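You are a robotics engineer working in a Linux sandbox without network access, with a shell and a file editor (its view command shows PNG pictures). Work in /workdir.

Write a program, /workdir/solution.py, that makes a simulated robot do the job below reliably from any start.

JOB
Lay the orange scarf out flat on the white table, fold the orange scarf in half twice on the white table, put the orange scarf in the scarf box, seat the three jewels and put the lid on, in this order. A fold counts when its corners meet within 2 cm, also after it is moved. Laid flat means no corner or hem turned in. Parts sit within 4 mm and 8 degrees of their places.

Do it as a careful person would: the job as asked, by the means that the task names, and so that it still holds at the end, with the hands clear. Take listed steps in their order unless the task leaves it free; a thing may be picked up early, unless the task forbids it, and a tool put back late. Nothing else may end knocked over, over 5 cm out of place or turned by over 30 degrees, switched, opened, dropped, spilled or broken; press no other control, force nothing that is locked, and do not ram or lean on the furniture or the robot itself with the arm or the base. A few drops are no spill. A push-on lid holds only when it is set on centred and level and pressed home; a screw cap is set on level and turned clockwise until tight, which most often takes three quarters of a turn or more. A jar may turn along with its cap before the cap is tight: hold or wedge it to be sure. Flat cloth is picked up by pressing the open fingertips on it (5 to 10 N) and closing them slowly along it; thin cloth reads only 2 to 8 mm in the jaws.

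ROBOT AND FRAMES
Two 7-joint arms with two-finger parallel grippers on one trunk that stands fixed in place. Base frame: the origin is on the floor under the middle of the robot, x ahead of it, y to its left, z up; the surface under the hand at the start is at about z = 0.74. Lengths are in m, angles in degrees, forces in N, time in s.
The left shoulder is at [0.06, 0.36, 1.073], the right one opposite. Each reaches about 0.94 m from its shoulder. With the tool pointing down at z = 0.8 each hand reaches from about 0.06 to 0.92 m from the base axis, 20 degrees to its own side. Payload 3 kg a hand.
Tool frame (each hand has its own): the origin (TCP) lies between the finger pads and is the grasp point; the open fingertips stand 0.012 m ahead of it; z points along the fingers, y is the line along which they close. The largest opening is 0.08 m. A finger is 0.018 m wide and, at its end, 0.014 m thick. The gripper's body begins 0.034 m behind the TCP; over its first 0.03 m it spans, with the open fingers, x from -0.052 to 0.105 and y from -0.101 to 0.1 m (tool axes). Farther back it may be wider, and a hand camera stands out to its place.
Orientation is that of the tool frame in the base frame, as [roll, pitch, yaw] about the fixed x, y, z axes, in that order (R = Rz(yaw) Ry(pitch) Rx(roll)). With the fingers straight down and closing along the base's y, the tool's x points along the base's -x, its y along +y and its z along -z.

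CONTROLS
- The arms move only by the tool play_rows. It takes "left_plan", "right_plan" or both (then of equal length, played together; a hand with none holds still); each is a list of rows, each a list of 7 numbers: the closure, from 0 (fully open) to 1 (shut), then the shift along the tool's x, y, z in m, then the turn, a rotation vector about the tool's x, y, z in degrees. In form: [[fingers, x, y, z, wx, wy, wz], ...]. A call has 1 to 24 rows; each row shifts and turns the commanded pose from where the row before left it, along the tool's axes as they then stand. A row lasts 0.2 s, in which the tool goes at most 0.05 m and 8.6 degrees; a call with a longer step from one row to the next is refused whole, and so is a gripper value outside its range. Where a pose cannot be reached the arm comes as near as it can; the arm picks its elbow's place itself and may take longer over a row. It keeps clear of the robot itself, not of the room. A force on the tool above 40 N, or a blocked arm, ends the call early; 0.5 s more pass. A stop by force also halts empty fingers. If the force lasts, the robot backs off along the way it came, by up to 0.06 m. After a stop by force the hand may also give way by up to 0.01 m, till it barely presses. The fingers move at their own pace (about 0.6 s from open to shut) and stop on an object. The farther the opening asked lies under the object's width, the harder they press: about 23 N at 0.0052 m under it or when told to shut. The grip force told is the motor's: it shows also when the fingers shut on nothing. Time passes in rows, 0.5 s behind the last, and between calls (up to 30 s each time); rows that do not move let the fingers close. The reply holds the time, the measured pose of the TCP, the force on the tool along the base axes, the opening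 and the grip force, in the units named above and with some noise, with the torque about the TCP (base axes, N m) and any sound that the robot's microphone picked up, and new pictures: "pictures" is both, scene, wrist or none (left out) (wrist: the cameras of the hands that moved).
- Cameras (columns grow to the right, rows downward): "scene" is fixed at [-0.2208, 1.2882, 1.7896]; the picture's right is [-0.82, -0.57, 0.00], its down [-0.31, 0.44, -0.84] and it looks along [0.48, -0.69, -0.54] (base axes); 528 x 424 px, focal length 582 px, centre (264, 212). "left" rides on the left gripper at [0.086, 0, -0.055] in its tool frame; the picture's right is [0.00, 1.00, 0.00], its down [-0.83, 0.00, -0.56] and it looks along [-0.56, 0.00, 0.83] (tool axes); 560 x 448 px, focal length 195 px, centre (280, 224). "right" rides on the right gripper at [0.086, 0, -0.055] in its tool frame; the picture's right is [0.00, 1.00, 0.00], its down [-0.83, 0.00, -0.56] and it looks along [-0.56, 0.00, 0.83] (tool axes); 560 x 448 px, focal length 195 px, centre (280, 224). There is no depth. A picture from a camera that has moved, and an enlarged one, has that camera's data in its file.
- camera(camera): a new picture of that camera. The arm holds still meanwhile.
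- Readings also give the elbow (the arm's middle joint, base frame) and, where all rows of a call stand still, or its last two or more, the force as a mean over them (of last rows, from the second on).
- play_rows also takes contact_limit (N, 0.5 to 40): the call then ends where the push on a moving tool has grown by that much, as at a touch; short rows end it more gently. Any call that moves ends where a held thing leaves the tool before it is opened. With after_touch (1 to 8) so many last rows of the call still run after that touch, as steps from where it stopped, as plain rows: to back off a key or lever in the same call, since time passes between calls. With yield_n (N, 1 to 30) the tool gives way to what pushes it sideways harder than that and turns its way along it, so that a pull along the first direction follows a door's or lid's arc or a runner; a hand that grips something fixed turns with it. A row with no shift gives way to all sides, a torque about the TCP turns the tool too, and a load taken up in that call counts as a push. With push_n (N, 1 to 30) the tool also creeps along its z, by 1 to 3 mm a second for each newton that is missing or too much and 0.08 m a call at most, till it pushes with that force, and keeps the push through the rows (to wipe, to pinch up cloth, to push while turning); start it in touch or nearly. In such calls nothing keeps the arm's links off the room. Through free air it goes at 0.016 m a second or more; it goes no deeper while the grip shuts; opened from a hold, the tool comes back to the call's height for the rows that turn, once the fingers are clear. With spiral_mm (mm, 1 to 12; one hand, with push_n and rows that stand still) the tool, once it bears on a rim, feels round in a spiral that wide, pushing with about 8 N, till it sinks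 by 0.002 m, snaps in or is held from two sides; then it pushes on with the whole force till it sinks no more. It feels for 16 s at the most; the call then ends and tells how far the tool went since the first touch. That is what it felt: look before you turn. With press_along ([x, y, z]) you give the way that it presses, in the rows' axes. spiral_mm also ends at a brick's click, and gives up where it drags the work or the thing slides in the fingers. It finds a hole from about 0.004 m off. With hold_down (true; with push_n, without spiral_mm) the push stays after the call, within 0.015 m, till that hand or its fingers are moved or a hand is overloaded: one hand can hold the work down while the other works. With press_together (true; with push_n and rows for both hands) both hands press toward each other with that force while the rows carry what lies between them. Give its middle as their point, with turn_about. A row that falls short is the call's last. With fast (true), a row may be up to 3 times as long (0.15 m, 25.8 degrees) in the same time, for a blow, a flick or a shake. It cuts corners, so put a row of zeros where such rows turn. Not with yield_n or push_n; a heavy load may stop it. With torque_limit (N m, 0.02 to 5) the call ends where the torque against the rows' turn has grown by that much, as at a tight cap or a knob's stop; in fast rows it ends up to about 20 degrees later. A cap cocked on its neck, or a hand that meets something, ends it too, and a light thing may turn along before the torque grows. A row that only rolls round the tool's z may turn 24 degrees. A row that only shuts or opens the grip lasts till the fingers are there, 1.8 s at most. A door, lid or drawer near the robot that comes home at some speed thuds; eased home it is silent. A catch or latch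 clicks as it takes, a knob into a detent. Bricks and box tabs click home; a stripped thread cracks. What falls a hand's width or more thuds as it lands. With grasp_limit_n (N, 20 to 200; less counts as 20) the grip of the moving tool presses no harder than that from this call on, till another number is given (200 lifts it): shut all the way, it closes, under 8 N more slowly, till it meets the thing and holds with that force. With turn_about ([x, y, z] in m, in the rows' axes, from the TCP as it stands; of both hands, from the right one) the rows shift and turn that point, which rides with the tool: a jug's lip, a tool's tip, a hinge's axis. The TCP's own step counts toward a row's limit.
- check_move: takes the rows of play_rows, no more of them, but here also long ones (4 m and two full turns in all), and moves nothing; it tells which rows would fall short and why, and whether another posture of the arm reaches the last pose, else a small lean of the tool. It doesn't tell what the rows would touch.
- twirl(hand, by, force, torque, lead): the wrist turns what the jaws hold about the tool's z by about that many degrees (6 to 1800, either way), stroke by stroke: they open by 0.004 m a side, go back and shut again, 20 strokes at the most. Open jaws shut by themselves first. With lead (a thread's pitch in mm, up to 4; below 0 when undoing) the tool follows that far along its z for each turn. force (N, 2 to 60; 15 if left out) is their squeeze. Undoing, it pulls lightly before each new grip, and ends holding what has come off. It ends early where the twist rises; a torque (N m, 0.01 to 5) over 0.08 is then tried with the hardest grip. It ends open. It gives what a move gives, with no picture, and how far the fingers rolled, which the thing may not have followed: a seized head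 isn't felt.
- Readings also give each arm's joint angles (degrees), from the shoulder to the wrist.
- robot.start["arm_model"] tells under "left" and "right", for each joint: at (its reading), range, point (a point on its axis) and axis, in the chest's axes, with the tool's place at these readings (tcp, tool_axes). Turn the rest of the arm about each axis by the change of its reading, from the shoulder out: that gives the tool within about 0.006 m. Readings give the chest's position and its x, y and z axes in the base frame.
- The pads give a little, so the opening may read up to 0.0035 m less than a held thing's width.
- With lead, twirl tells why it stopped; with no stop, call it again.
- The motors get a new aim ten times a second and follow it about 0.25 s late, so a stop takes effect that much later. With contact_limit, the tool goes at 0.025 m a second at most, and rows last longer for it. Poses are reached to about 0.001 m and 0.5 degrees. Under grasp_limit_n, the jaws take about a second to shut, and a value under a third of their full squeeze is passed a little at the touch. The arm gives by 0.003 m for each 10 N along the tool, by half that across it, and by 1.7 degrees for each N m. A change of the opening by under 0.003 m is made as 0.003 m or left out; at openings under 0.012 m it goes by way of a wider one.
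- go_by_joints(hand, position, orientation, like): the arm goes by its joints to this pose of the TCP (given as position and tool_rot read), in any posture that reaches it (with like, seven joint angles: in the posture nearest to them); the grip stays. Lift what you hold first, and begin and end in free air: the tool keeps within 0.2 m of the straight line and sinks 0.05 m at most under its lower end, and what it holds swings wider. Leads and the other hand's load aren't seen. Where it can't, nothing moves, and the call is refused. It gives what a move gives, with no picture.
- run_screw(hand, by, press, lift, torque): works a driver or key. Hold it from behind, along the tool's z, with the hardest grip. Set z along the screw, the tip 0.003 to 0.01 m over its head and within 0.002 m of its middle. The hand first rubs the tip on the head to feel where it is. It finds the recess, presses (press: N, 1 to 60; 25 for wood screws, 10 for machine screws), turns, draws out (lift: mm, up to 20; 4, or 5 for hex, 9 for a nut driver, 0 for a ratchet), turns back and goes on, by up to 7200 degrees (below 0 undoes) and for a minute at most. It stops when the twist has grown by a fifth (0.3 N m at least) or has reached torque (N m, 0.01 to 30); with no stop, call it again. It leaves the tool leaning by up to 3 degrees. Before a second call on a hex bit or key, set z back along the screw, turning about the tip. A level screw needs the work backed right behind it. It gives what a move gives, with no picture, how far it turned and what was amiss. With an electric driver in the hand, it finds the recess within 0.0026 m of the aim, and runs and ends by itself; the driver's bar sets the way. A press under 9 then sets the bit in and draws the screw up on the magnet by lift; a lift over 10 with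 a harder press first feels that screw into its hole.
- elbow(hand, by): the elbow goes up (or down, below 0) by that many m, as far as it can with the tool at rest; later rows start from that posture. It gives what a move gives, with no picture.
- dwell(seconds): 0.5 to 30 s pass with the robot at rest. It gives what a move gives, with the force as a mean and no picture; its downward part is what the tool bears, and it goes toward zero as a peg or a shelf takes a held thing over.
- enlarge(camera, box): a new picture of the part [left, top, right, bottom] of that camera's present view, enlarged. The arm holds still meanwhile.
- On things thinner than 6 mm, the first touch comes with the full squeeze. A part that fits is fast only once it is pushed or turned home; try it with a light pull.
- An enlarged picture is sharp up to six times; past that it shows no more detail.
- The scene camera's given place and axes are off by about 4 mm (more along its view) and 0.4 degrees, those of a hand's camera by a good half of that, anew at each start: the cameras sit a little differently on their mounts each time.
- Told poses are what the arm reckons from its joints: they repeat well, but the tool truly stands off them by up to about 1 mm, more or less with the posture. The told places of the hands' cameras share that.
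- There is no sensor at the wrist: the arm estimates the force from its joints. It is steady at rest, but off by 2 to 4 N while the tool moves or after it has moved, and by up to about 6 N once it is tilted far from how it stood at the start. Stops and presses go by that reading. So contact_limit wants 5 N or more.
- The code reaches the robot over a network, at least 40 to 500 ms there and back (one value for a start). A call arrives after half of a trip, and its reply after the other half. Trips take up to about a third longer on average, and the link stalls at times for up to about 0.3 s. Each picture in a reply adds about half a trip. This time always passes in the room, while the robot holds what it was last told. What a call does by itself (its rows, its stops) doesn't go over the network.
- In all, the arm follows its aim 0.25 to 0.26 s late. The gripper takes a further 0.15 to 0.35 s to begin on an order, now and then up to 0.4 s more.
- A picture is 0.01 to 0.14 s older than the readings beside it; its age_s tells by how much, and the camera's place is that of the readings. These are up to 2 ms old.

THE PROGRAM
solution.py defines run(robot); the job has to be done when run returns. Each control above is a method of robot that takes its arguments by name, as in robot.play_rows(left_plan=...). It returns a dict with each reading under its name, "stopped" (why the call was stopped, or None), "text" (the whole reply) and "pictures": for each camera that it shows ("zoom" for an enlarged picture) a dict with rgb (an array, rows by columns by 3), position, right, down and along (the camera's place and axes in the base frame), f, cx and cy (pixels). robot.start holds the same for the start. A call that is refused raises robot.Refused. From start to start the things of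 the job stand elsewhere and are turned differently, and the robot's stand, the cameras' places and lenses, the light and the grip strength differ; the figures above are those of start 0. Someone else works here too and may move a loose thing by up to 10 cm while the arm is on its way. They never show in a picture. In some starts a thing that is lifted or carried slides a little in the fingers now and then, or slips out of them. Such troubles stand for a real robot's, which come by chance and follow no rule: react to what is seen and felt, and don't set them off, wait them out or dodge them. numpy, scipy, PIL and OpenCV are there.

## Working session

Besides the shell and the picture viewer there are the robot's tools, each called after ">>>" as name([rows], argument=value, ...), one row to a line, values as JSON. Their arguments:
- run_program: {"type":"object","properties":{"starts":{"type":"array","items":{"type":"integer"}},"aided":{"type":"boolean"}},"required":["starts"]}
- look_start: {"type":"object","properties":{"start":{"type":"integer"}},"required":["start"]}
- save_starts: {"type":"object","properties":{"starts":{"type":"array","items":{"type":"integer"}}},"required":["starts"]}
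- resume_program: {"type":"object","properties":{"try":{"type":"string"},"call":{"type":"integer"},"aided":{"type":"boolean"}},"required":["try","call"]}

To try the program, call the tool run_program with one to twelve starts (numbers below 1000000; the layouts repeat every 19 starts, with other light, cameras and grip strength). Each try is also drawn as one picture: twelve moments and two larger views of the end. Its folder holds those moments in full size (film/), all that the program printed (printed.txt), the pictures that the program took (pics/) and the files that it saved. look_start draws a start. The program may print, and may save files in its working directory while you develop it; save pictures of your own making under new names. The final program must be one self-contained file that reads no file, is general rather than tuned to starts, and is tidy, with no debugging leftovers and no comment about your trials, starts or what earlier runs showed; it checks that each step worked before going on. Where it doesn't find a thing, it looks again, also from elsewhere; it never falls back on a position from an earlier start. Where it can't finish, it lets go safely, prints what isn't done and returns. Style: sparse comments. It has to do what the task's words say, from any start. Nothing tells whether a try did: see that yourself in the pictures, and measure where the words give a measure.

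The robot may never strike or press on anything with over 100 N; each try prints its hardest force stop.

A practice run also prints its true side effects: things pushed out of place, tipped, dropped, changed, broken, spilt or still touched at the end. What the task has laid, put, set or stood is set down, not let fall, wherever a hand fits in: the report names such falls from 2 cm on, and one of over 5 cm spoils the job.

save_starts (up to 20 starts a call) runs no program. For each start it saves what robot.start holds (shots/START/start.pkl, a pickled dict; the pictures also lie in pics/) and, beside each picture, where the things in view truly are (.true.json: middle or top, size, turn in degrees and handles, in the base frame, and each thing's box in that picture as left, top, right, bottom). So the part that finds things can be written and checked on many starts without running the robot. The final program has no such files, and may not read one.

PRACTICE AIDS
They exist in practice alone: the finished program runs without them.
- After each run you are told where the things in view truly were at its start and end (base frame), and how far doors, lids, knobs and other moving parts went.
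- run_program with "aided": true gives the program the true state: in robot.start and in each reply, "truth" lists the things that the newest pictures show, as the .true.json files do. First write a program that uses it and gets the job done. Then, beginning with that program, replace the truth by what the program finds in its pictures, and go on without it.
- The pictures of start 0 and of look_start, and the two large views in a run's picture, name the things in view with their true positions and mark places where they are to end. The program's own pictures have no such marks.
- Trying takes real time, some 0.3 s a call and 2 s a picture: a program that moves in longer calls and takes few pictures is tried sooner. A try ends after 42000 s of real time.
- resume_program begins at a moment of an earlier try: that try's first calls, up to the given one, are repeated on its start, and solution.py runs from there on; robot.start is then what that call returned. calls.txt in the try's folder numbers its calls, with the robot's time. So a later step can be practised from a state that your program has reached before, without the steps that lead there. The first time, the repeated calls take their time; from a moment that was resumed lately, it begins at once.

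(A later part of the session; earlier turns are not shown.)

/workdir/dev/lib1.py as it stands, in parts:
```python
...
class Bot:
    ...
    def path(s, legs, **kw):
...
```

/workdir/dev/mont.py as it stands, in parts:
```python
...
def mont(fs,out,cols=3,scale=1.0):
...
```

View /workdir/pics/a.png

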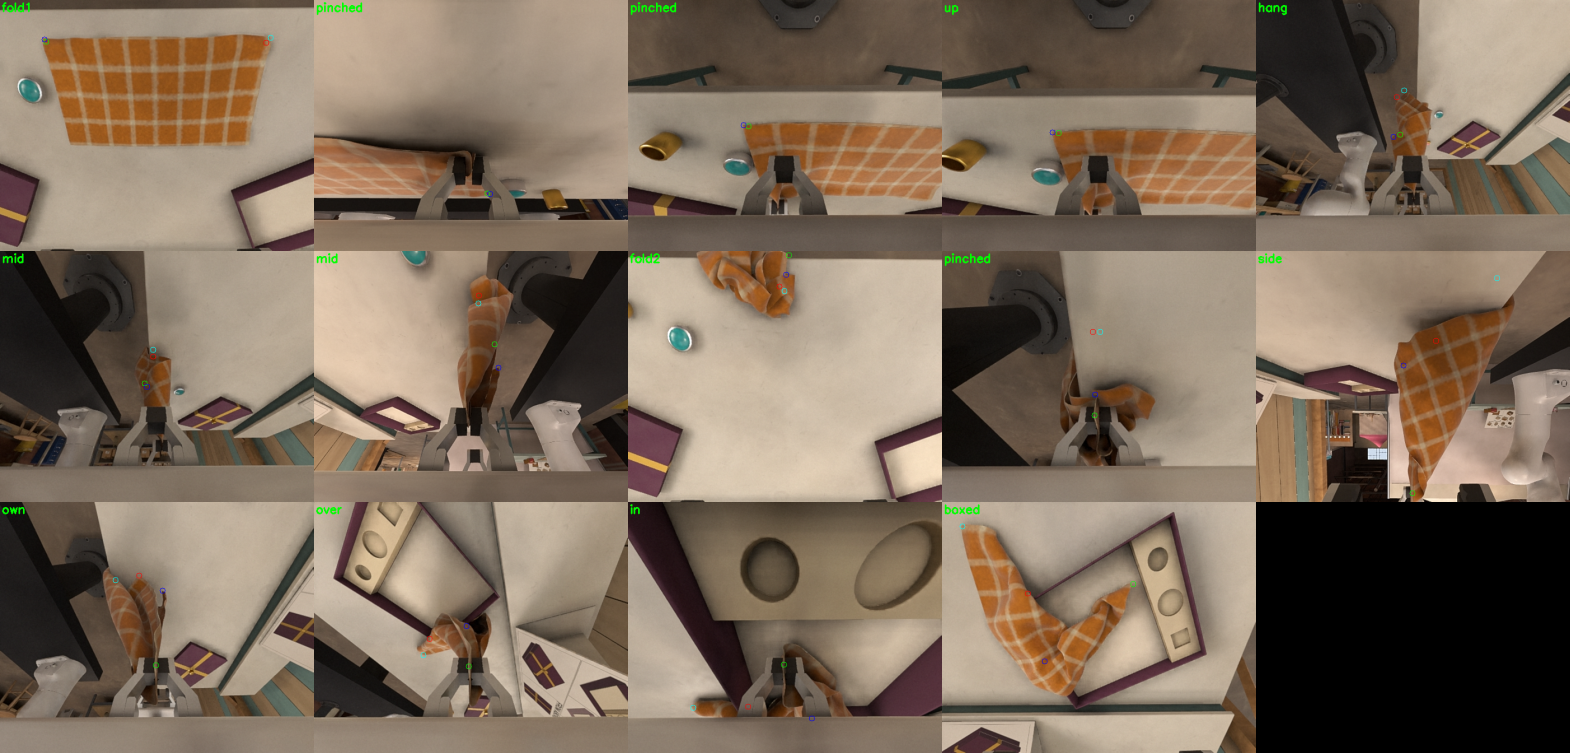

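```bash
cd /workdir; ls; ls dev runs; cat dev/lib1.py
```

```text
dev
pics
runs
shots
solution.py
start0
dev:
e1.py
e2.py
e3.py
e4.py
e5.py
e6.py
e7.py
e8.py
e9.py
lib0.py
lib1.py
mont.py
v1.py
v2.py

runs:
002_start1
003_start1
004_start0
004_start10
004_start17
004_start2
005_start10
006_start10
007_start10
008_start10
009_start10
010_start10
011_start10
import time, pickle, sys
import numpy as np
import cv2
from scipy.spatial.transform import Rotation as Rot

TABLE = 0.74
TIP = 0.012
HANDS = ('left', 'right')
SIDE = {'left': 1, 'right': -1}
def clo(w): return float(np.clip(1 - w / 0.08, 0, 1))
def rot(q): return Rot.from_euler('ZXY', [q[3], q[5], 180 - q[4]], degrees=True).as_matrix()
def L(*a): print(*a, file=open('log.txt', 'a'))

class Bot:
    def __init__(s, robot):
        s.r = robot
        s.q, s.R, s.g, s.w, s.f, s.j = {}, {}, {}, {}, {}, {}
        s.truth = None
        s.t = 0
        s.read(robot.start)
        if len(s.q) < 2: s.read(robot.dwell(seconds=0.5))
        for h in HANDS: s.g[h] = clo(s.w[h]) if s.w[h] > 0.01 else 1.0
    def read(s, r):
        s.last = r
        s.t = r.get('clock', s.t)
        for h in HANDS:
            if h + '_position' in r:
                p = np.array(r[h + '_position'], float)
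                R = s.R[h] = Rot.from_euler('xyz', r[h + '_tool_rot'], degrees=True).as_matrix()
                j = s.j[h] = np.array(r[h + '_joint angles'], float)
                near = s.q[h][3] if h in s.q else np.degrees(np.arctan2(p[1] - 0.36 * SIDE[h], p[0] - 0.06)) + SIDE[h] * j[6]
                yaw, roll, pitch = Rot.from_matrix(R).as_euler('ZXY', degrees=True)
                s.q[h] = np.array([*p, near + (yaw - near + 180) % 360 - 180, 180 - pitch % 360, roll])
                s.w[h] = r[h + '_grip_width']
                s.f[h] = np.array(r[h + '_contact_force'], float)
        if r.get('truth'): s.truth = {**(s.truth or {}), **{t['name']: t for t in r['truth']}}
        return r
    def rows(s, legs):
        hands = [h for h in HANDS if any(h in l for l in legs)]
        cur = {h: np.array([*s.q[h], s.g[h]]) for h in hands}
        Rc = {h: s.R[h] for h in hands}
        rows = {h: [] for h in hands}
        for l in legs:
            tg, n = {}, l.get('n', 1)
            for h in hands:
                t = tg[h] = cur[h].copy()
                for k, v in l.get(h, {}).items():
                    if k == 'p': t[:len(v)] = v
                    else: t[['x', 'y', 'z', 'yaw', 'lean', 'roll', 'g'].index(k)] = v
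                d = t - cur[h]
                n = max(n, np.ceil(np.linalg.norm(d[:3]) / l.get('step', 0.045) - 1e-6), np.ceil(np.hypot(abs(d[3]) + abs(d[5]), d[4]) / 8.2))
            for h in hands:
                for i in range(int(n)):
                    q = cur[h] + (tg[h] - cur[h]) * (i + 1) / n
                    R = rot(q)
                    rows[h].append([float(v) for v in (np.clip(q[6], 0, 1), *(Rc[h].T @ (tg[h] - cur[h])[:3] / n), *Rot.from_matrix(Rc[h].T @ R).as_rotvec(degrees=True))])
                    Rc[h] = R
                cur[h] = tg[h]
        return rows, cur
    def path(s, legs, **kw):
        rows, end = s.rows(legs)
        for i in range(0, len(next(iter(rows.values()))), 24):
            a = {h + '_plan': rows[h][i:i + 24] for h in rows}
            r = s.read(s.r.play_rows(**a, **kw))
            for h in rows: s.g[h] = a[h + '_plan'][-1][0]
            ex = [x for x in r['text'].split('\n') if not x.startswith(('left_', 'right_', 'chest', 'clock', 'left joints', 'right joints'))]
            if ex: L('   TEXT', s.t, ex)
            if r['stopped']: break
        for h in rows if 'push_n' not in kw else []:
            e = s.q[h] - end[h][:6]
            if abs(e[:3]).max() > 0.006 or abs(e[3:]).max() > 3: L('   SHORT', h, e.round(3))
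        return r
    def go(s, h, n=1, step=0.045, opt={}, **k):
        return s.path([{h: k, 'n': n, 'step': step}], **opt)
    def cam(s, c):
        return s.read(s.r.camera(camera=c))['pictures'][c]
    def zoom(s, c, box):
        return s.read(s.r.enlarge(camera=c, box=[int(v) for v in box]))['pictures']['zoom']
    def corners(s):
        return np.array(s.truth['orange scarf']['own_corners'])
    def show(s, tag=''):
        t = s.truth['orange scarf'] if s.truth else {}
        L(tag, s.t, *[(s.q[h][:3].round(3).tolist(), s.w[h], s.f[h].round().astype(int).tolist()) for h in HANDS], t.get('own_corners'), t.get('lies_open'))
    def pinch(s, at, w=0.03, force=7, n=5):
        s.path([{h: dict(a, z=0.83, g=clo(w)) for h, a in at.items()}, {**{h: dict(z=0.765) for h in at}, 'step': 0.035}, {**{h: dict(z=0.7525) for h in at}, 'step': 0.007}])
        s.show('down')
        s.path([{**{h: {} for h in at}, 'n': 3}, {**{h: dict(g=1) for h in at}, 'n': n}], push_n=force)
        if s.last['stopped']: s.path([{**{h: dict(g=1) for h in at}, 'n': 1}, {'n': 2}])
        s.show('closed')
    def check(s, ways):
        big = {}
        for h, qs in ways.items():
            R0, p = s.R[h], s.q[h][:3]; big[h + '_plan'] = []
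            for q in qs:
                q = np.array(q, float)
                big[h + '_plan'].append([s.g[h], *map(float, R0.T @ (q[:3] - p)), *map(float, Rot.from_matrix(R0.T @ rot(q)).as_rotvec(degrees=True))]); R0 = rot(q); p = q[:3]
        return s.r.check_move(**big)['text']

LOG = []
def snap(b, p, tag):
    LOG.append(dict(pic=p, tag=tag, truth=b.truth, q=dict(b.q)))
    pickle.dump(LOG, open('log.pkl', 'wb'))
    b.show(tag)
def top(b, x, y, tag):
    b.path([{'left': dict(z=0.9), 'right': dict(z=0.9)}, {'left': dict(p=[x - 0.04, y, 1.08], yaw=0, lean=0, roll=0, g=0), 'right': dict(p=[0.5, -0.35, 1.0], yaw=45, lean=0, roll=0)}])
    snap(b, b.zoom('left', [130, 40, 430, 280]), tag)

def unit(v): return np.asarray(v, float) / np.linalg.norm(v)
def head(v): return np.degrees(np.arctan2(v[1], v[0]))
```

```bash
cd /workdir; cat dev/e9.py; cat dev/v2.py; cat dev/mont.py; cat shots/0/pics/*scene.true.json | head -150
```

```text
XE = 0.38
def zfold(b, y, tag, lean=0):
    W = np.linalg.norm(b.q['left'][:2] - b.q['right'][:2]) / 2
    def both(x, z, **k):
        e = {a: k.pop(a) for a in ('step', 'n') if a in k}
        return {'left': dict(p=[x, y + W, z], yaw=-90, lean=lean, **k), 'right': dict(p=[x, y - W, z], yaw=90, lean=lean, **k), **e}
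    if lean:
        b.path([both(XE - 0.03, 1.1)])
        snap(b, b.cam('left'), 'hang')
        xb = XE + 0.06
        b.path([both(XE - 0.03, 1.0), both(XE + 0.15, 0.85, step=0.03), both(xb + 0.29, 0.80, step=0.03), both(xb + 0.25, 0.845, step=0.025), both(xb + 0.17, 0.865, step=0.025)])
        snap(b, b.cam('left'), 'mid'); snap(b, b.cam('right'), 'mid')
    b.cam('left')
    c = b.corners()
    xb = c[c[:, 2] < 0.76][:, 0].mean()
    b.path([both(xb + 0.11, 0.84, step=0.025), both(xb + 0.06, 0.81, step=0.02), both(xb + 0.02, 0.775, step=0.015)])
    b.path([both(xb + 0.02, 0.775, g=0.3, n=1), {'n': 3}, both(xb + 0.02, 0.85)])
    top(b, 0.55, y, tag)

def run(robot):
    b = Bot(robot)
    zfold(b, 0.07, 'fold1')
    c = b.corners()[:, :2]
    D = (c[1] + c[2]) / 2
    b.path([{'left': dict(p=[0.42, 0.1, 0.9], yaw=0, lean=0), 'right': dict(p=[0.62, -0.15, 0.9], yaw=180, lean=15)}])
    for y in (-0.26, -0.17, -0.08, 0.0):
        out = []
        for ln, lf in ((0, 15), (0, 30), (0, 45), (10, 30), (20, 20), (30, 0), (40, 0)):
            zn, zf = 0.754 + (ln > 20) * 0.03, 0.754 + (lf > 20) * 0.03
            t = b.check({'left': [[0.44, y + 0.15, 0.85, 0, ln, 0], [0.44, y, zn, 0, ln, 0]], 'right': [[0.575, y, 0.85, 180, lf, 0], [0.575, y, zf, 180, lf, 0]]})
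            out.append((ln, lf, 'ok' if 'every' in t else t[t.index('(') + 7:][:70].replace('the arm would meet the other arm; short by', 'meet').split(' m and')[0]))
        L(y, out)
    b.pinch({'right': dict(p=D + [0.148, 0.016], yaw=180, lean=12)}, 0.046, 10, 8)
    snap(b, b.cam('right'), 'pinched')
    b.go('right', z=0.78, lean=32, n=3)
    b.cam('right')
    c = b.corners()[:, :2]
    D = (c[1] + c[2]) / 2
    b.pinch({'left': dict(p=D + [0.014, 0.015], yaw=0, lean=0)}, 0.046, 12, 8)
    snap(b, b.cam('left'), 'pinched')
    b.go('left', z=0.78, n=2)
    snap(b, b.cam('left'), 'up')
    W = np.linalg.norm(b.q['left'][:2] - b.q['right'][:2]) / 2
    m = (b.q['left'][:2] + b.q['right'][:2]) / 2
    legs = [{h: dict(p=[b.q[h][0], -0.02, 1.1], lean=20) for h in HANDS}]
    for t in np.linspace(0, 90, 7)[1:]:
        d = np.array([-np.cos(np.radians(t)), np.sin(np.radians(t))]) * W
        legs.append({'left': dict(p=np.array([m[0], -0.02]) + d, yaw=-t), 'right': dict(p=np.array([m[0], -0.02]) - d, yaw=180 - t)})
    b.path(legs)
    zfold(b, 0.03, 'fold2', 12)
    c = b.corners()[:, :2]
    D = np.array([c[:, 0].min(), c[:, 1].mean()])
    b.pinch({'left': dict(p=D + [0.017, -0.016], yaw=-90, lean=0)}, 0.05, 14, 8)
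    snap(b, b.cam('left'), 'pinched')
    b.path([{'left': dict(z=0.8), 'step': 0.02}, {'left': dict(p=[0.5, 0.05, 1.05]), 'right': dict(p=[0.5, -0.2, 0.95], yaw=90, lean=60), 'step': 0.03}])
    snap(b, b.zoom('right', [105, 20, 455, 300]), 'side'); snap(b, b.cam('left'), 'own')
    t = b.truth['scarf box inside']; C = np.array(t['top'][:2]); ya = t['yaw']
    ya = (ya + 45) % 90 - 45
    e1 = np.array([np.cos(np.radians(ya)), np.sin(np.radians(ya))]); e2 = np.array([-e1[1], e1[0]])
    d = unit(-e1 + e2)
    b.path([{'left': dict(p=[*(C - d * 0.085), 1.03], yaw=ya - 135)}, {'left': dict(p=[*(C - d * 0.085), 0.98])}])
    snap(b, b.cam('left'), 'over')
    b.path([{'left': dict(p=[*(C - d * 0.0), 0.89]), 'step': 0.02}, {'left': dict(p=[*(C + d * 0.06), 0.82], yaw=ya - 110), 'step': 0.02}, {'left': dict(p=[*(C + d * 0.085), 0.778], yaw=ya - 90), 'step': 0.015}])
    snap(b, b.cam('left'), 'in')
    b.path([{'left': dict(g=0.65)}, {'n': 3}, {'left': dict(z=0.86)}])
    top(b, C[0], C[1], 'boxed')
import pickle,cv2,numpy as np,sys
sys.path.insert(0,'/workdir/dev')
from mont import mont
def proj(p,X):
    d=np.asarray(X,float)-p['position']; z=d@p['along']
    return np.stack([p['cx']+p['f']*(d@p['right'])/z,p['cy']+p['f']*(d@p['down'])/z],-1)
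ims=[]
L=pickle.load(open(f'/workdir/runs/{sys.argv[1]}/log.pkl','rb'))
if len(sys.argv)>4: L=eval('[L[i] for i in %s]'%sys.argv[4])
for l in L:
    im=l['pic']['rgb'][:,:,::-1].copy()
    if l.get('truth') and 'orange scarf' in l['truth']:
      for i,u in enumerate(proj(l['pic'],l['truth']['orange scarf']['own_corners'])):
        if abs(u).max()<2000: cv2.circle(im,tuple(int(v) for v in u),5,[(0,0,255),(0,255,0),(255,0,0),(255,255,0)][i],1)
    cv2.putText(im,l['tag'],(3,20),0,0.7,(0,255,0),2)
    ims.append(im)
mont(ims,'/workdir/pics/a.png',int(sys.argv[2]),float(sys.argv[3]))
import sys,cv2,numpy as np
def mont(fs,out,cols=3,scale=1.0):
    ims=[cv2.imread(f) if isinstance(f,str) else f for f in fs]
    H=max(i.shape[0] for i in ims);W=max(i.shape[1] for i in ims)
    o=[]
    for f,i in zip(fs,ims):
        i=cv2.copyMakeBorder(i,0,H-i.shape[0],0,W-i.shape[1],0)
        if scale!=1: i=cv2.resize(i,None,fx=scale,fy=scale,interpolation=cv2.INTER_AREA)
        if isinstance(f,str): cv2.putText(i,f.split('/')[-1][:-4],(3,12),0,0.4,(0,255,0),1)
        o.append(i)
    while len(o)%cols: o.append(np.zeros_like(o[0]))
    cv2.imwrite(out,np.vstack([np.hstack(o[i:i+cols]) for i in range(0,len(o),cols)]))
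if __name__=='__main__':
    mont(sys.argv[3:],'/workdir/pics/a.png',int(sys.argv[1]),float(sys.argv[2]))
{"time_s": 0.0, "things": [{"name": "orange scarf", "centre": [0.652, 0.003, 0.756], "corners": [[0.635, 0.135, 0.75], [0.575, -0.081, 0.76], [0.703, -0.117, 0.747], [0.694, 0.132, 0.754]], "top_z": 0.782, "own_corners": [[0.654, 0.109, 0.741], [0.726, 0.046, 0.741], [0.629, -0.033, 0.773], [0.673, 0.074, 0.767]], "lies_open": 0.25, "box": [233, 202, 303, 247]}, {"name": "white table", "top": [0.685, 0.04, 0.74], "size": [0.51, 1.28], "yaw": 0.0}, {"name": "scarf box inside", "top": [0.602, 0.358, 0.744], "size": [0.212, 0.212], "yaw": -65.0}, {"name": "scarf box", "centre": [0.614, 0.333, 0.763], "size": [0.222, 0.278, 0.046], "yaw": -155.0, "tilt": 0, "foot_top_z": [0.74, 0.786], "box": [157, 241, 261, 326]}, {"name": "scarf box lid", "centre": [0.762, -0.361, 0.761], "size": [0.231, 0.287, 0.043], "yaw": 109.0, "tilt": 0, "foot_top_z": [0.74, 0.783], "box": [263, 152, 343, 194]}, {"name": "scarf ring", "centre": [0.499, -0.017, 0.752], "size": [0.029, 0.029, 0.024], "yaw": -67.0, "tilt": 0, "foot_top_z": [0.74, 0.764], "box": [308, 232, 318, 243]}, {"name": "round brooch", "centre": [0.484, -0.106, 0.749], "size": [0.04, 0.04, 0.018], "yaw": -86.0, "tilt": 0, "foot_top_z": [0.74, 0.758], "box": [325, 222, 338, 232]}, {"name": "square brooch", "centre": [0.507, -0.329, 0.749], "size": [0.028, 0.028, 0.017], "yaw": 110.0, "tilt": 0, "foot_top_z": [0.74, 0.757], "box": [352, 192, 361, 200]}]}
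```

View /workdir/start0/pics/000_scene.png

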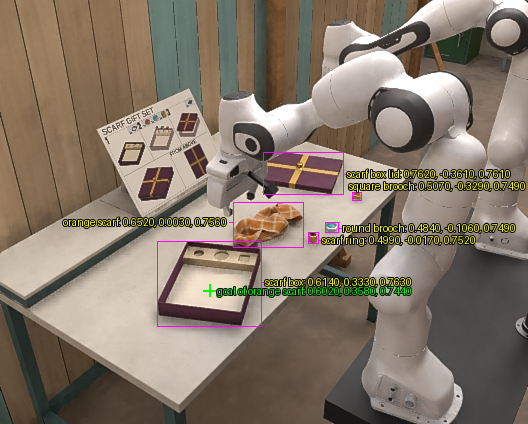

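View /workdir/start0/pics/000_left.png

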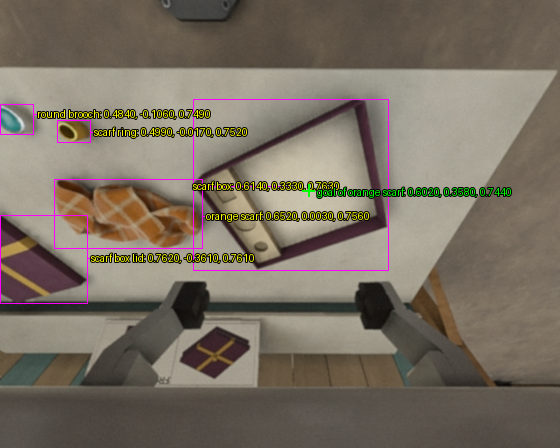

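```bash
cd /workdir; cat runs/011_start10/log.txt | cut -c1-400; ls runs/011_start10 runs/011_start10/film; cat runs/011_start10/calls.txt | tail -50 | cut -c1-150
```

```text
fold1 83.5 ([0.509, 0.07, 1.08], 0.08, [0, -1, -1]) ([0.499, -0.351, 1.0], 0.0563, [2, -2, 0]) [[0.41, 0.241, 0.742], [0.407, -0.102, 0.741], [0.404, -0.104, 0.741], [0.404, 0.246, 0.741]] 0.51
-0.26 [(0, 15, ' meet 0.045'), (0, 30, 'ok'), (0, 45, 'ok'), (10, 30, 'ok'), (20, 20, 'ok'), (30, 0, 'ok'), (40, 0, 'ok')]
-0.17 [(0, 15, ' meet 0.125'), (0, 30, 'ok'), (0, 45, 'ok'), (10, 30, 'ok'), (20, 20, 'ok'), (30, 0, 'ok'), (40, 0, 'ok')]
-0.08 [(0, 15, ' meet 0.115'), (0, 30, 'ok'), (0, 45, 'ok'), (10, 30, 'ok'), (20, 20, 'ok'), (30, 0, 'ok'), (40, 0, 'ok')]
0.0 [(0, 15, ' meet 0.107'), (0, 30, 'ok'), (0, 45, 'ok'), (10, 30, 'ok'), (20, 20, 'ok'), (30, 0, ' meet 0.012'), (40, 0, 'ok')]
down 95.2 ([0.419, 0.1, 0.9], 0.08, [-2, 0, 0]) ([0.554, -0.086, 0.755], 0.0462, [-1, -3, 7]) [[0.41, 0.241, 0.742], [0.407, -0.102, 0.741], [0.404, -0.104, 0.741], [0.404, 0.246, 0.741]] 0.51
closed 104.4 ([0.419, 0.1, 0.9], 0.08, [-2, 0, 0]) ([0.555, -0.085, 0.755], 0.0056, [2, -1, 9]) [[0.423, 0.227, 0.742], [0.413, -0.117, 0.741], [0.41, -0.122, 0.741], [0.419, 0.231, 0.741]] 0.48
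pinched 104.4 ([0.419, 0.1, 0.9], 0.08, [-2, 0, 0]) ([0.555, -0.085, 0.755], 0.0056, [2, -1, 9]) [[0.423, 0.227, 0.742], [0.413, -0.117, 0.741], [0.41, -0.122, 0.741], [0.419, 0.231, 0.741]] 0.48
   TEXT 109.6 ['left hand out of reach, approached as far as the arm can: row 5 (row 5: the arm would meet the other arm; short by 0.033 m and 0.0 degrees)']
   SHORT left [-0.002  0.032  0.088 -0.1   -0.3    0.   ]
down 109.6 ([0.421, -0.075, 0.841], 0.046, [-1, 0, 0]) ([0.554, -0.086, 0.776], 0.0025, [1, -1, -3]) [[0.427, 0.224, 0.742], [0.41, -0.119, 0.741], [0.409, -0.125, 0.741], [0.423, 0.229, 0.741]] 0.47
closed 112.8 ([0.421, -0.076, 0.795], 0.0, [1, 0, 0]) ([0.554, -0.086, 0.776], 0.0025, [1, -1, -2]) [[0.427, 0.224, 0.742], [0.41, -0.119, 0.741], [0.409, -0.125, 0.741], [0.423, 0.229, 0.741]] 0.47
pinched 112.8 ([0.421, -0.076, 0.795], 0.0, [1, 0, 0]) ([0.554, -0.086, 0.776], 0.0025, [1, -1, -2]) [[0.427, 0.224, 0.742], [0.41, -0.119, 0.741], [0.409, -0.125, 0.741], [0.423, 0.229, 0.741]] 0.47
up 114.1 ([0.422, -0.075, 0.78], 0.0, [0, 0, -1]) ([0.554, -0.086, 0.776], 0.0025, [1, -1, -2]) [[0.427, 0.224, 0.742], [0.41, -0.119, 0.741], [0.409, -0.125, 0.741], [0.423, 0.229, 0.741]] 0.47
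hang 121.5 ([0.35, 0.096, 1.099], 0.0, [0, -1, 0]) ([0.352, -0.035, 1.099], 0.0025, [-1, -3, 1]) [[0.287, -0.055, 0.739], [0.317, -0.034, 0.954], [0.306, -0.008, 0.981], [0.318, -0.024, 0.741]] 0.1
   TEXT 127.2 ['left hand out of reach, approached as far as the arm can: row 6 (row 6: the arm would meet the other arm; short by 0.011 m and 0.0 degrees)']
   SHORT left [-0.221  0.     0.091  0.303 -0.1    0.098]
   SHORT right [-0.213 -0.     0.084 -0.021  0.1   -0.098]
mid 128.0 ([0.388, 0.096, 0.956], 0.0, [0, -1, -1]) ([0.397, -0.036, 0.949], 0.0025, [1, 0, -1]) [[0.376, -0.071, 0.63], [0.358, -0.031, 0.805], [0.365, -0.014, 0.829], [0.376, -0.049, 0.616]] 0.09
mid 128.0 ([0.388, 0.096, 0.956], 0.0, [0, -1, -1]) ([0.397, -0.036, 0.949], 0.0025, [1, 0, -1]) [[0.376, -0.07, 0.631], [0.354, -0.029, 0.806], [0.345, 0.004, 0.833], [0.376, -0.049, 0.616]] 0.1
fold2 137.5 ([0.511, 0.03, 1.08], 0.0781, [0, 0, 1]) ([0.5, -0.35, 1.0], 0.0559, [2, 0, -1]) [[0.388, 0.019, 0.51], [0.367, 0.037, 0.748], [0.388, 0.033, 0.741], [0.398, 0.031, 0.554]] 0.09
down 141.6 ([0.384, 0.014, 0.755], 0.0492, [-2, 0, 7]) ([0.5, -0.35, 1.0], 0.0559, [1, -2, -1]) [[0.382, 0.024, 0.51], [0.369, 0.036, 0.751], [0.389, 0.037, 0.74], [0.396, 0.033, 0.554]] 0.09
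   TEXT 144.7 ['stopped in row 7 (left hand): the held thing left the tool; the commanded pose is now the measured one']
closed 150.8 ([0.386, 0.013, 0.756], 0.0021, [-1, 0, 2]) ([0.499, -0.349, 1.0], 0.0559, [2, -2, -1]) [[0.376, 0.032, 0.509], [0.383, 0.038, 0.766], [0.383, 0.031, 0.74], [0.394, 0.041, 0.553]] 0.09
pinched 150.8 ([0.386, 0.013, 0.756], 0.0021, [-1, 0, 2]) ([0.499, -0.349, 1.0], 0.0559, [2, -2, -1]) [[0.376, 0.032, 0.509], [0.383, 0.038, 0.766], [0.383, 0.031, 0.74], [0.394, 0.041, 0.553]] 0.09
side 155.0 ([0.502, 0.049, 1.048], 0.0019, [-2, -1, 0]) ([0.5, -0.201, 0.95], 0.0559, [0, -1, -1]) [[0.454, 0.077, 0.741], [0.501, 0.073, 1.058], [0.519, 0.055, 0.797], [0.349, 0.046, 0.644]] 0.15
own 155.0 ([0.502, 0.049, 1.048], 0.0019, [-2, -1, 0]) ([0.5, -0.201, 0.95], 0.0559, [0, -1, -1]) [[0.454, 0.077, 0.741], [0.501, 0.074, 1.058], [0.522, 0.047, 0.795], [0.347, 0.046, 0.644]] 0.15
over 158.6 ([0.817, 0.366, 0.98], 0.0019, [0, 0, 0]) ([0.5, -0.201, 0.95], 0.0559, [0, -2, 0]) [[0.65, 0.267, 0.763], [0.823, 0.389, 0.99], [0.779, 0.278, 0.765], [0.569, 0.185, 0.741]] 0.26
in 162.7 ([0.656, 0.417, 0.777], 0.0019, [-1, 0, 0]) ([0.5, -0.201, 0.95], 0.0559, [1, -1, 0]) [[0.661, 0.271, 0.754], [0.644, 0.439, 0.786], [0.785, 0.281, 0.759], [0.572, 0.186, 0.741]] 0.3
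boxed 168.7 ([0.697, 0.39, 1.08], 0.08, [0, -2, -1]) ([0.5, -0.35, 1.0], 0.0559, [0, -1, 0]) [[0.662, 0.271, 0.754], [0.647, 0.446, 0.765], [0.785, 0.281, 0.758], [0.572, 0.186, 0.741]] 0.3
runs/011_start10:
calls.txt
film
film.png
log.pkl
log.txt
pics
printed.txt
solution.py

runs/011_start10/film:
00_74s.png
01_80s.png
02_89s.png
03_104s.png
04_113s.png
05_119s.png
06_127s.png
07_134s.png
08_142s.png
09_159s.png
10_169s.png
11_169s.png
59 90.9 s check_move
60 91.1 s check_move
61 91.3 s check_move
62 91.5 s check_move
63 91.7 s check_move
64 91.8 s check_move
65 91.9 s check_move
66 92.1 s check_move
67 92.2 s check_move
68 92.5 s check_move
69 92.7 s check_move
70 92.8 s check_move
71 92.9 s check_move
72 93.1 s check_move
73 95.2 s play_rows
74 104.4 s play_rows
75 104.6 s camera
76 106.4 s play_rows
77 106.6 s camera
78 109.6 s play_rows
79 112.8 s play_rows
80 113.0 s camera
81 114.1 s play_rows
82 114.3 s camera
83 119.2 s play_rows
84 121.5 s play_rows
85 121.6 s camera
86 127.2 s play_rows
87 128.0 s play_rows
88 128.2 s camera
89 128.4 s camera
90 128.6 s camera
91 132.2 s play_rows
92 134.0 s play_rows
93 137.5 s play_rows
94 137.6 s enlarge
95 141.6 s play_rows
96 144.7 s play_rows
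97 150.8 s play_rows
98 150.9 s camera
99 155.0 s play_rows
100 155.2 s enlarge
101 155.4 s camera
102 158.6 s play_rows
103 158.8 s camera
104 162.7 s play_rows
105 162.9 s camera
106 165.5 s play_rows
107 168.7 s play_rows
108 168.8 s enlarge
```

```bash
cd /workdir; cat > dev/v3.py <<'E'
import pickle,cv2,numpy as np,sys
sys.path.insert(0,'/workdir/dev')
from mont import mont
def proj(p,X):
    d=np.asarray(X,float)-p['position']; z=d@p['along']
    return np.stack([p['cx']+p['f']*(d@p['right'])/z,p['cy']+p['f']*(d@p['down'])/z],-1)
ims=[]
for s in (10,2,17,0):
  L=pickle.load(open(f'/workdir/runs/004_start{s}/log.pkl','rb'))
  for l in L[1:9]:
    im=l['pic']['rgb'][:,:,::-1].copy()
    U=proj(l['pic'],l['truth']['orange scarf']['own_corners'])
    for i,u in enumerate(U):
        cv2.circle(im,tuple(int(v) for v in u),6,[(0,0,255),(0,255,0),(255,0,0),(255,255,0)][i],1)
    W=im.shape[1]
    ims.append(im[:,W//2-90:W//2+90])
print(im.shape)
mont(ims,'/workdir/pics/a.png',8,0.9)
E
python3 dev/v3.py; cat dev/e3.py
```

```text
(448, 560, 3)

def run(robot):
    b = Bot(robot)
    side = lambda t: snap(b, b.zoom('right', [105, 20, 455, 300]), t)
    b.go('left', n=1)
    side('before')
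    rows = [[1, 0, 0, 0.1, 0, 0, 0], [1, 0, 0, -0.1, 0, 0, 0]] * 3 + [[1, 0, 0, 0, 0, 0, 0]] * 4
    b.read(robot.play_rows(left_plan=rows, fast=True))
    side('vshake')
    rows = [[1, 0.06, 0, 0, 0, 0, 0], [1, -0.06, 0, 0, 0, 0, 0]] * 3 + [[1, 0, 0, 0, 0, 0, 0]] * 6
    b.read(robot.play_rows(left_plan=rows, fast=True))
    side('hshake')
    b.read(robot.dwell(seconds=1))
    side('wait')
    c = b.corners()
    a = b.p['left']
    k = max((1, 3), key=lambda i: np.linalg.norm((c[i] - a)[:2]))
    d = c[k] - a
    az = np.degrees(np.arctan2(d[0], -d[1]))
    print(k, az)
    if az > 20: 
        b.go('left', None, rz(-az) @ b.R['left'], n=6); side('turned')
        c = b.corners(); d = c[k] - a
        az = np.degrees(np.arctan2(d[0], -d[1]))
    az = np.clip(az, -90, 20)
    R = rz(az) @ rx(80) @ down(90)
    t = c[k] + [0, 0, 0.012] + R[:, 2] * 0.008
    b.path([{'right': (t - R[:, 2] * 0.08, R, 0)}, {'right': (t,), 'step': 0.02}])
    snap(b, b.cam('right'), 'at')
    b.go('right', g=1.0, n=4)
    snap(b, b.cam('right'), 'shut')
    y = 0.05
    b.path([{'left': ([0.5, y + 0.12, 1.15], down(-90)), 'right': ([0.5, y - 0.12, 1.15], down(90))}])
    snap(b, b.cam('scene'), 'both')
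    b.path([{'left': ([0.5, y + 0.19, 1.15],), 'right': ([0.5, y - 0.19, 1.15],), 'step': 0.005}], contact_limit=6)
    snap(b, b.cam('scene'), 'taut')
    w = (b.p['left'][1] - b.p['right'][1]) / 2 - 0.006
    def both(x, z, **k): return {'left': ([x, y + w, z],), 'right': ([x, y - w, z],), **k}
    b.path([both(0.5, 1.15), both(0.35, 1.12), both(0.35, 0.9)])
    snap(b, b.cam('scene'), 'edge')
    b.path([both(0.55, 0.79, step=0.025), both(0.78, 0.775, step=0.025), both(0.80, 0.757, step=0.01)])
    snap(b, b.cam('scene'), 'laid')
    b.path([{'left': (None, None, 0.6), 'right': (None, None, 0.6), 'n': 4}, both(0.81, 0.80, step=0.015), {'left': ([0.64, y + 0.05, 1.05], down(0)), 'right': ([0.55, -0.35, 1.05], down(0))}])
    snap(b, b.cam('left'), 'top')
    snap(b, b.zoom('left', [130, 40, 430, 280]), 'top')
```

View /workdir/pics/a.png

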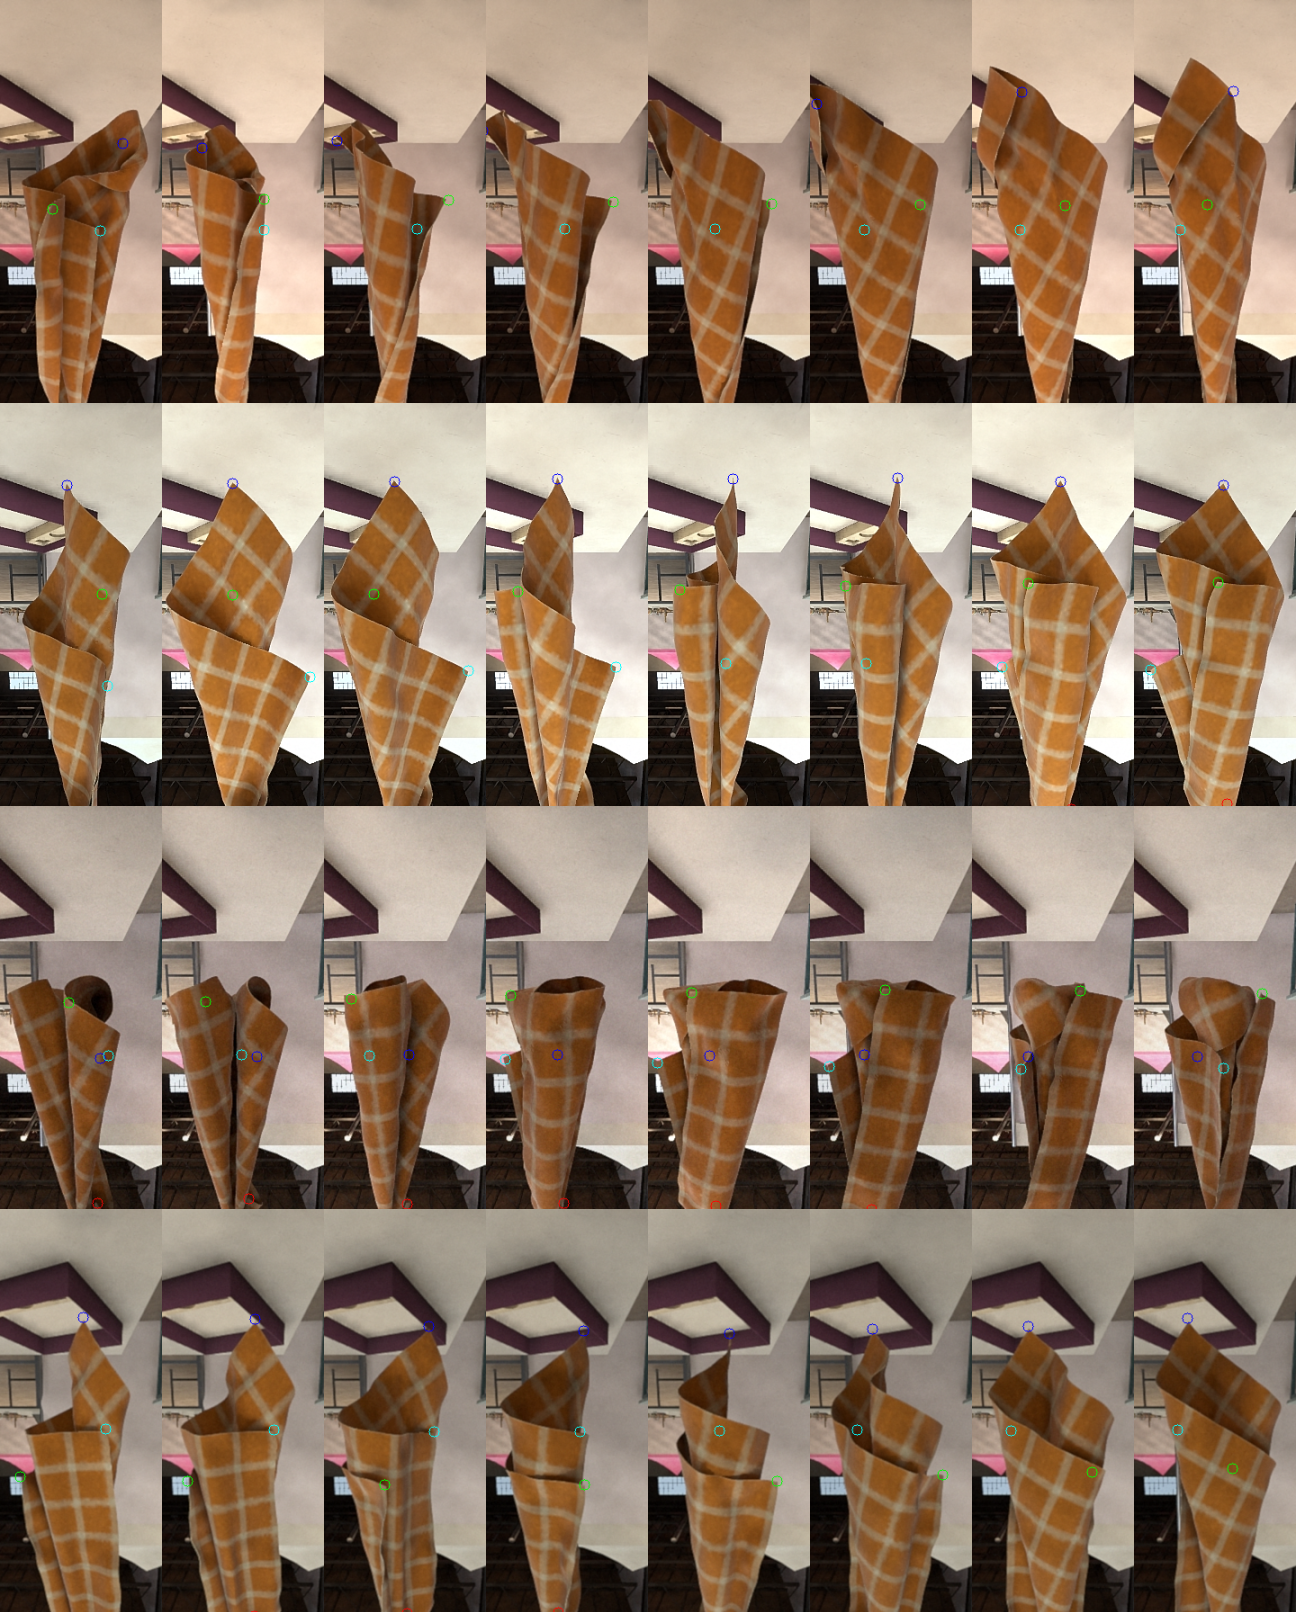

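```bash
cd /workdir; cat > dev/lay.py <<'E'
import json,glob,cv2,numpy as np,sys
sys.path.insert(0,'/workdir/dev')
from mont import mont
def truth(s):
    T={}
    for f in glob.glob(f'/workdir/shots/{s}/pics/*.true.json'):
        for t in json.load(open(f))['things']: T[t['name']]=t
    return T
if __name__=='__main__':
  ims=[]
  for s in range(19):
    T=truth(s); im=np.full((200,460,3),255,np.uint8)
    P=lambda p:(int(230-(p[1]-0.05)*320),int(195-(p[0]-0.35)*320))
    def rect(c,sz,yaw,col):
        a=np.radians(yaw);e=np.array([np.cos(a),np.sin(a)]);n=np.array([-e[1],e[0]])
        cv2.polylines(im,[np.array([P(np.array(c[:2])+i*e*sz[0]/2+j*n*sz[1]/2) for i,j in((1,1),(1,-1),(-1,-1),(-1,1))])],True,col,1)
    for n,t in T.items():
        if n=='orange scarf':
            cv2.polylines(im,[np.array([P(c) for c in t['corners']])],True,(0,128,255),1)
            for c in t['own_corners']: cv2.circle(im,P(c),2,(0,0,255) if c[2]<0.748 else (255,0,0),-1)
        elif 'size' in t: rect(t.get('centre',t.get('top')),t['size'],t['yaw'],(0,0,0))
    cv2.line(im,P((0.35,0)),P((0.37,0)),(0,0,0),2)
    cv2.putText(im,str(s),(3,15),0,0.5,(0,128,0),2)
    ims.append(im)
    print(s,sorted(set(T)-{'orange scarf','white table','scarf box inside','scarf box','scarf box lid','scarf ring','round brooch','square brooch'}),[T[k]['size'] for k in('scarf box','scarf box lid','scarf ring','round brooch','square brooch') if k in T] if s<3 else len(T))
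  mont(ims,'/workdir/pics/a.png',3,1.0)
E
python3 dev/lay.py; cat dev/e2.py | head -60
```

```text
0 [] [[0.222, 0.278, 0.046], [0.231, 0.287, 0.043], [0.029, 0.029, 0.024], [0.04, 0.04, 0.018], [0.028, 0.028, 0.017]]
1 [] [[0.222, 0.278, 0.046], [0.231, 0.287, 0.043], [0.029, 0.029, 0.024], [0.04, 0.04, 0.018], [0.028, 0.028, 0.017]]
2 [] [[0.222, 0.278, 0.046], [0.231, 0.287, 0.043], [0.029, 0.029, 0.024], [0.04, 0.04, 0.018], [0.028, 0.028, 0.017]]
3 [] 8
4 [] 8
5 [] 8
6 [] 8
7 [] 8
8 [] 8
9 [] 8
10 [] 8
11 [] 8
12 [] 8
13 [] 8
14 [] 8
15 [] 8
16 [] 8
17 [] 8
18 [] 8

def run(robot):
    b = Bot(robot)
    t0 = time.time()
    log = []
    def snap(p, tag):
        log.append(dict(pic=p, tag=tag, truth=b.truth, p=dict(b.p), R=dict(b.R)))
    c = b.corners()
    m = np.array(b.truth['orange scarf']['centre'])
    b.path([{'left': ([m[0] + 0.03, m[1] + 0.02, 0.98], down(0)), 'right': ([0.55, -0.35, 1.05], rx(70) @ down(90))}])
    snap(b.zoom('left', [140, 40, 420, 264]), 'top')
    b.pinch('left', c[0][:2] + [0, -0.012], down(0), 0.04)
    b.path([{'left': (b.p['left'] + [0, 0, 0.1],)}, {'left': ([0.55, 0.0, 1.3], down(90)), 'right': ([0.55, -0.25, 1.05],)}])
    for i in range(8):
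        if i: b.go('left', None, down(90 - 30 * i))
        snap(b.zoom('right', [105, 20, 455, 300]), 'side'); b.show('up')
    snap(b.cam('left'), 'own')
    pickle.dump(log, open('log.pkl', 'wb'))
    print(time.time() - t0)
```

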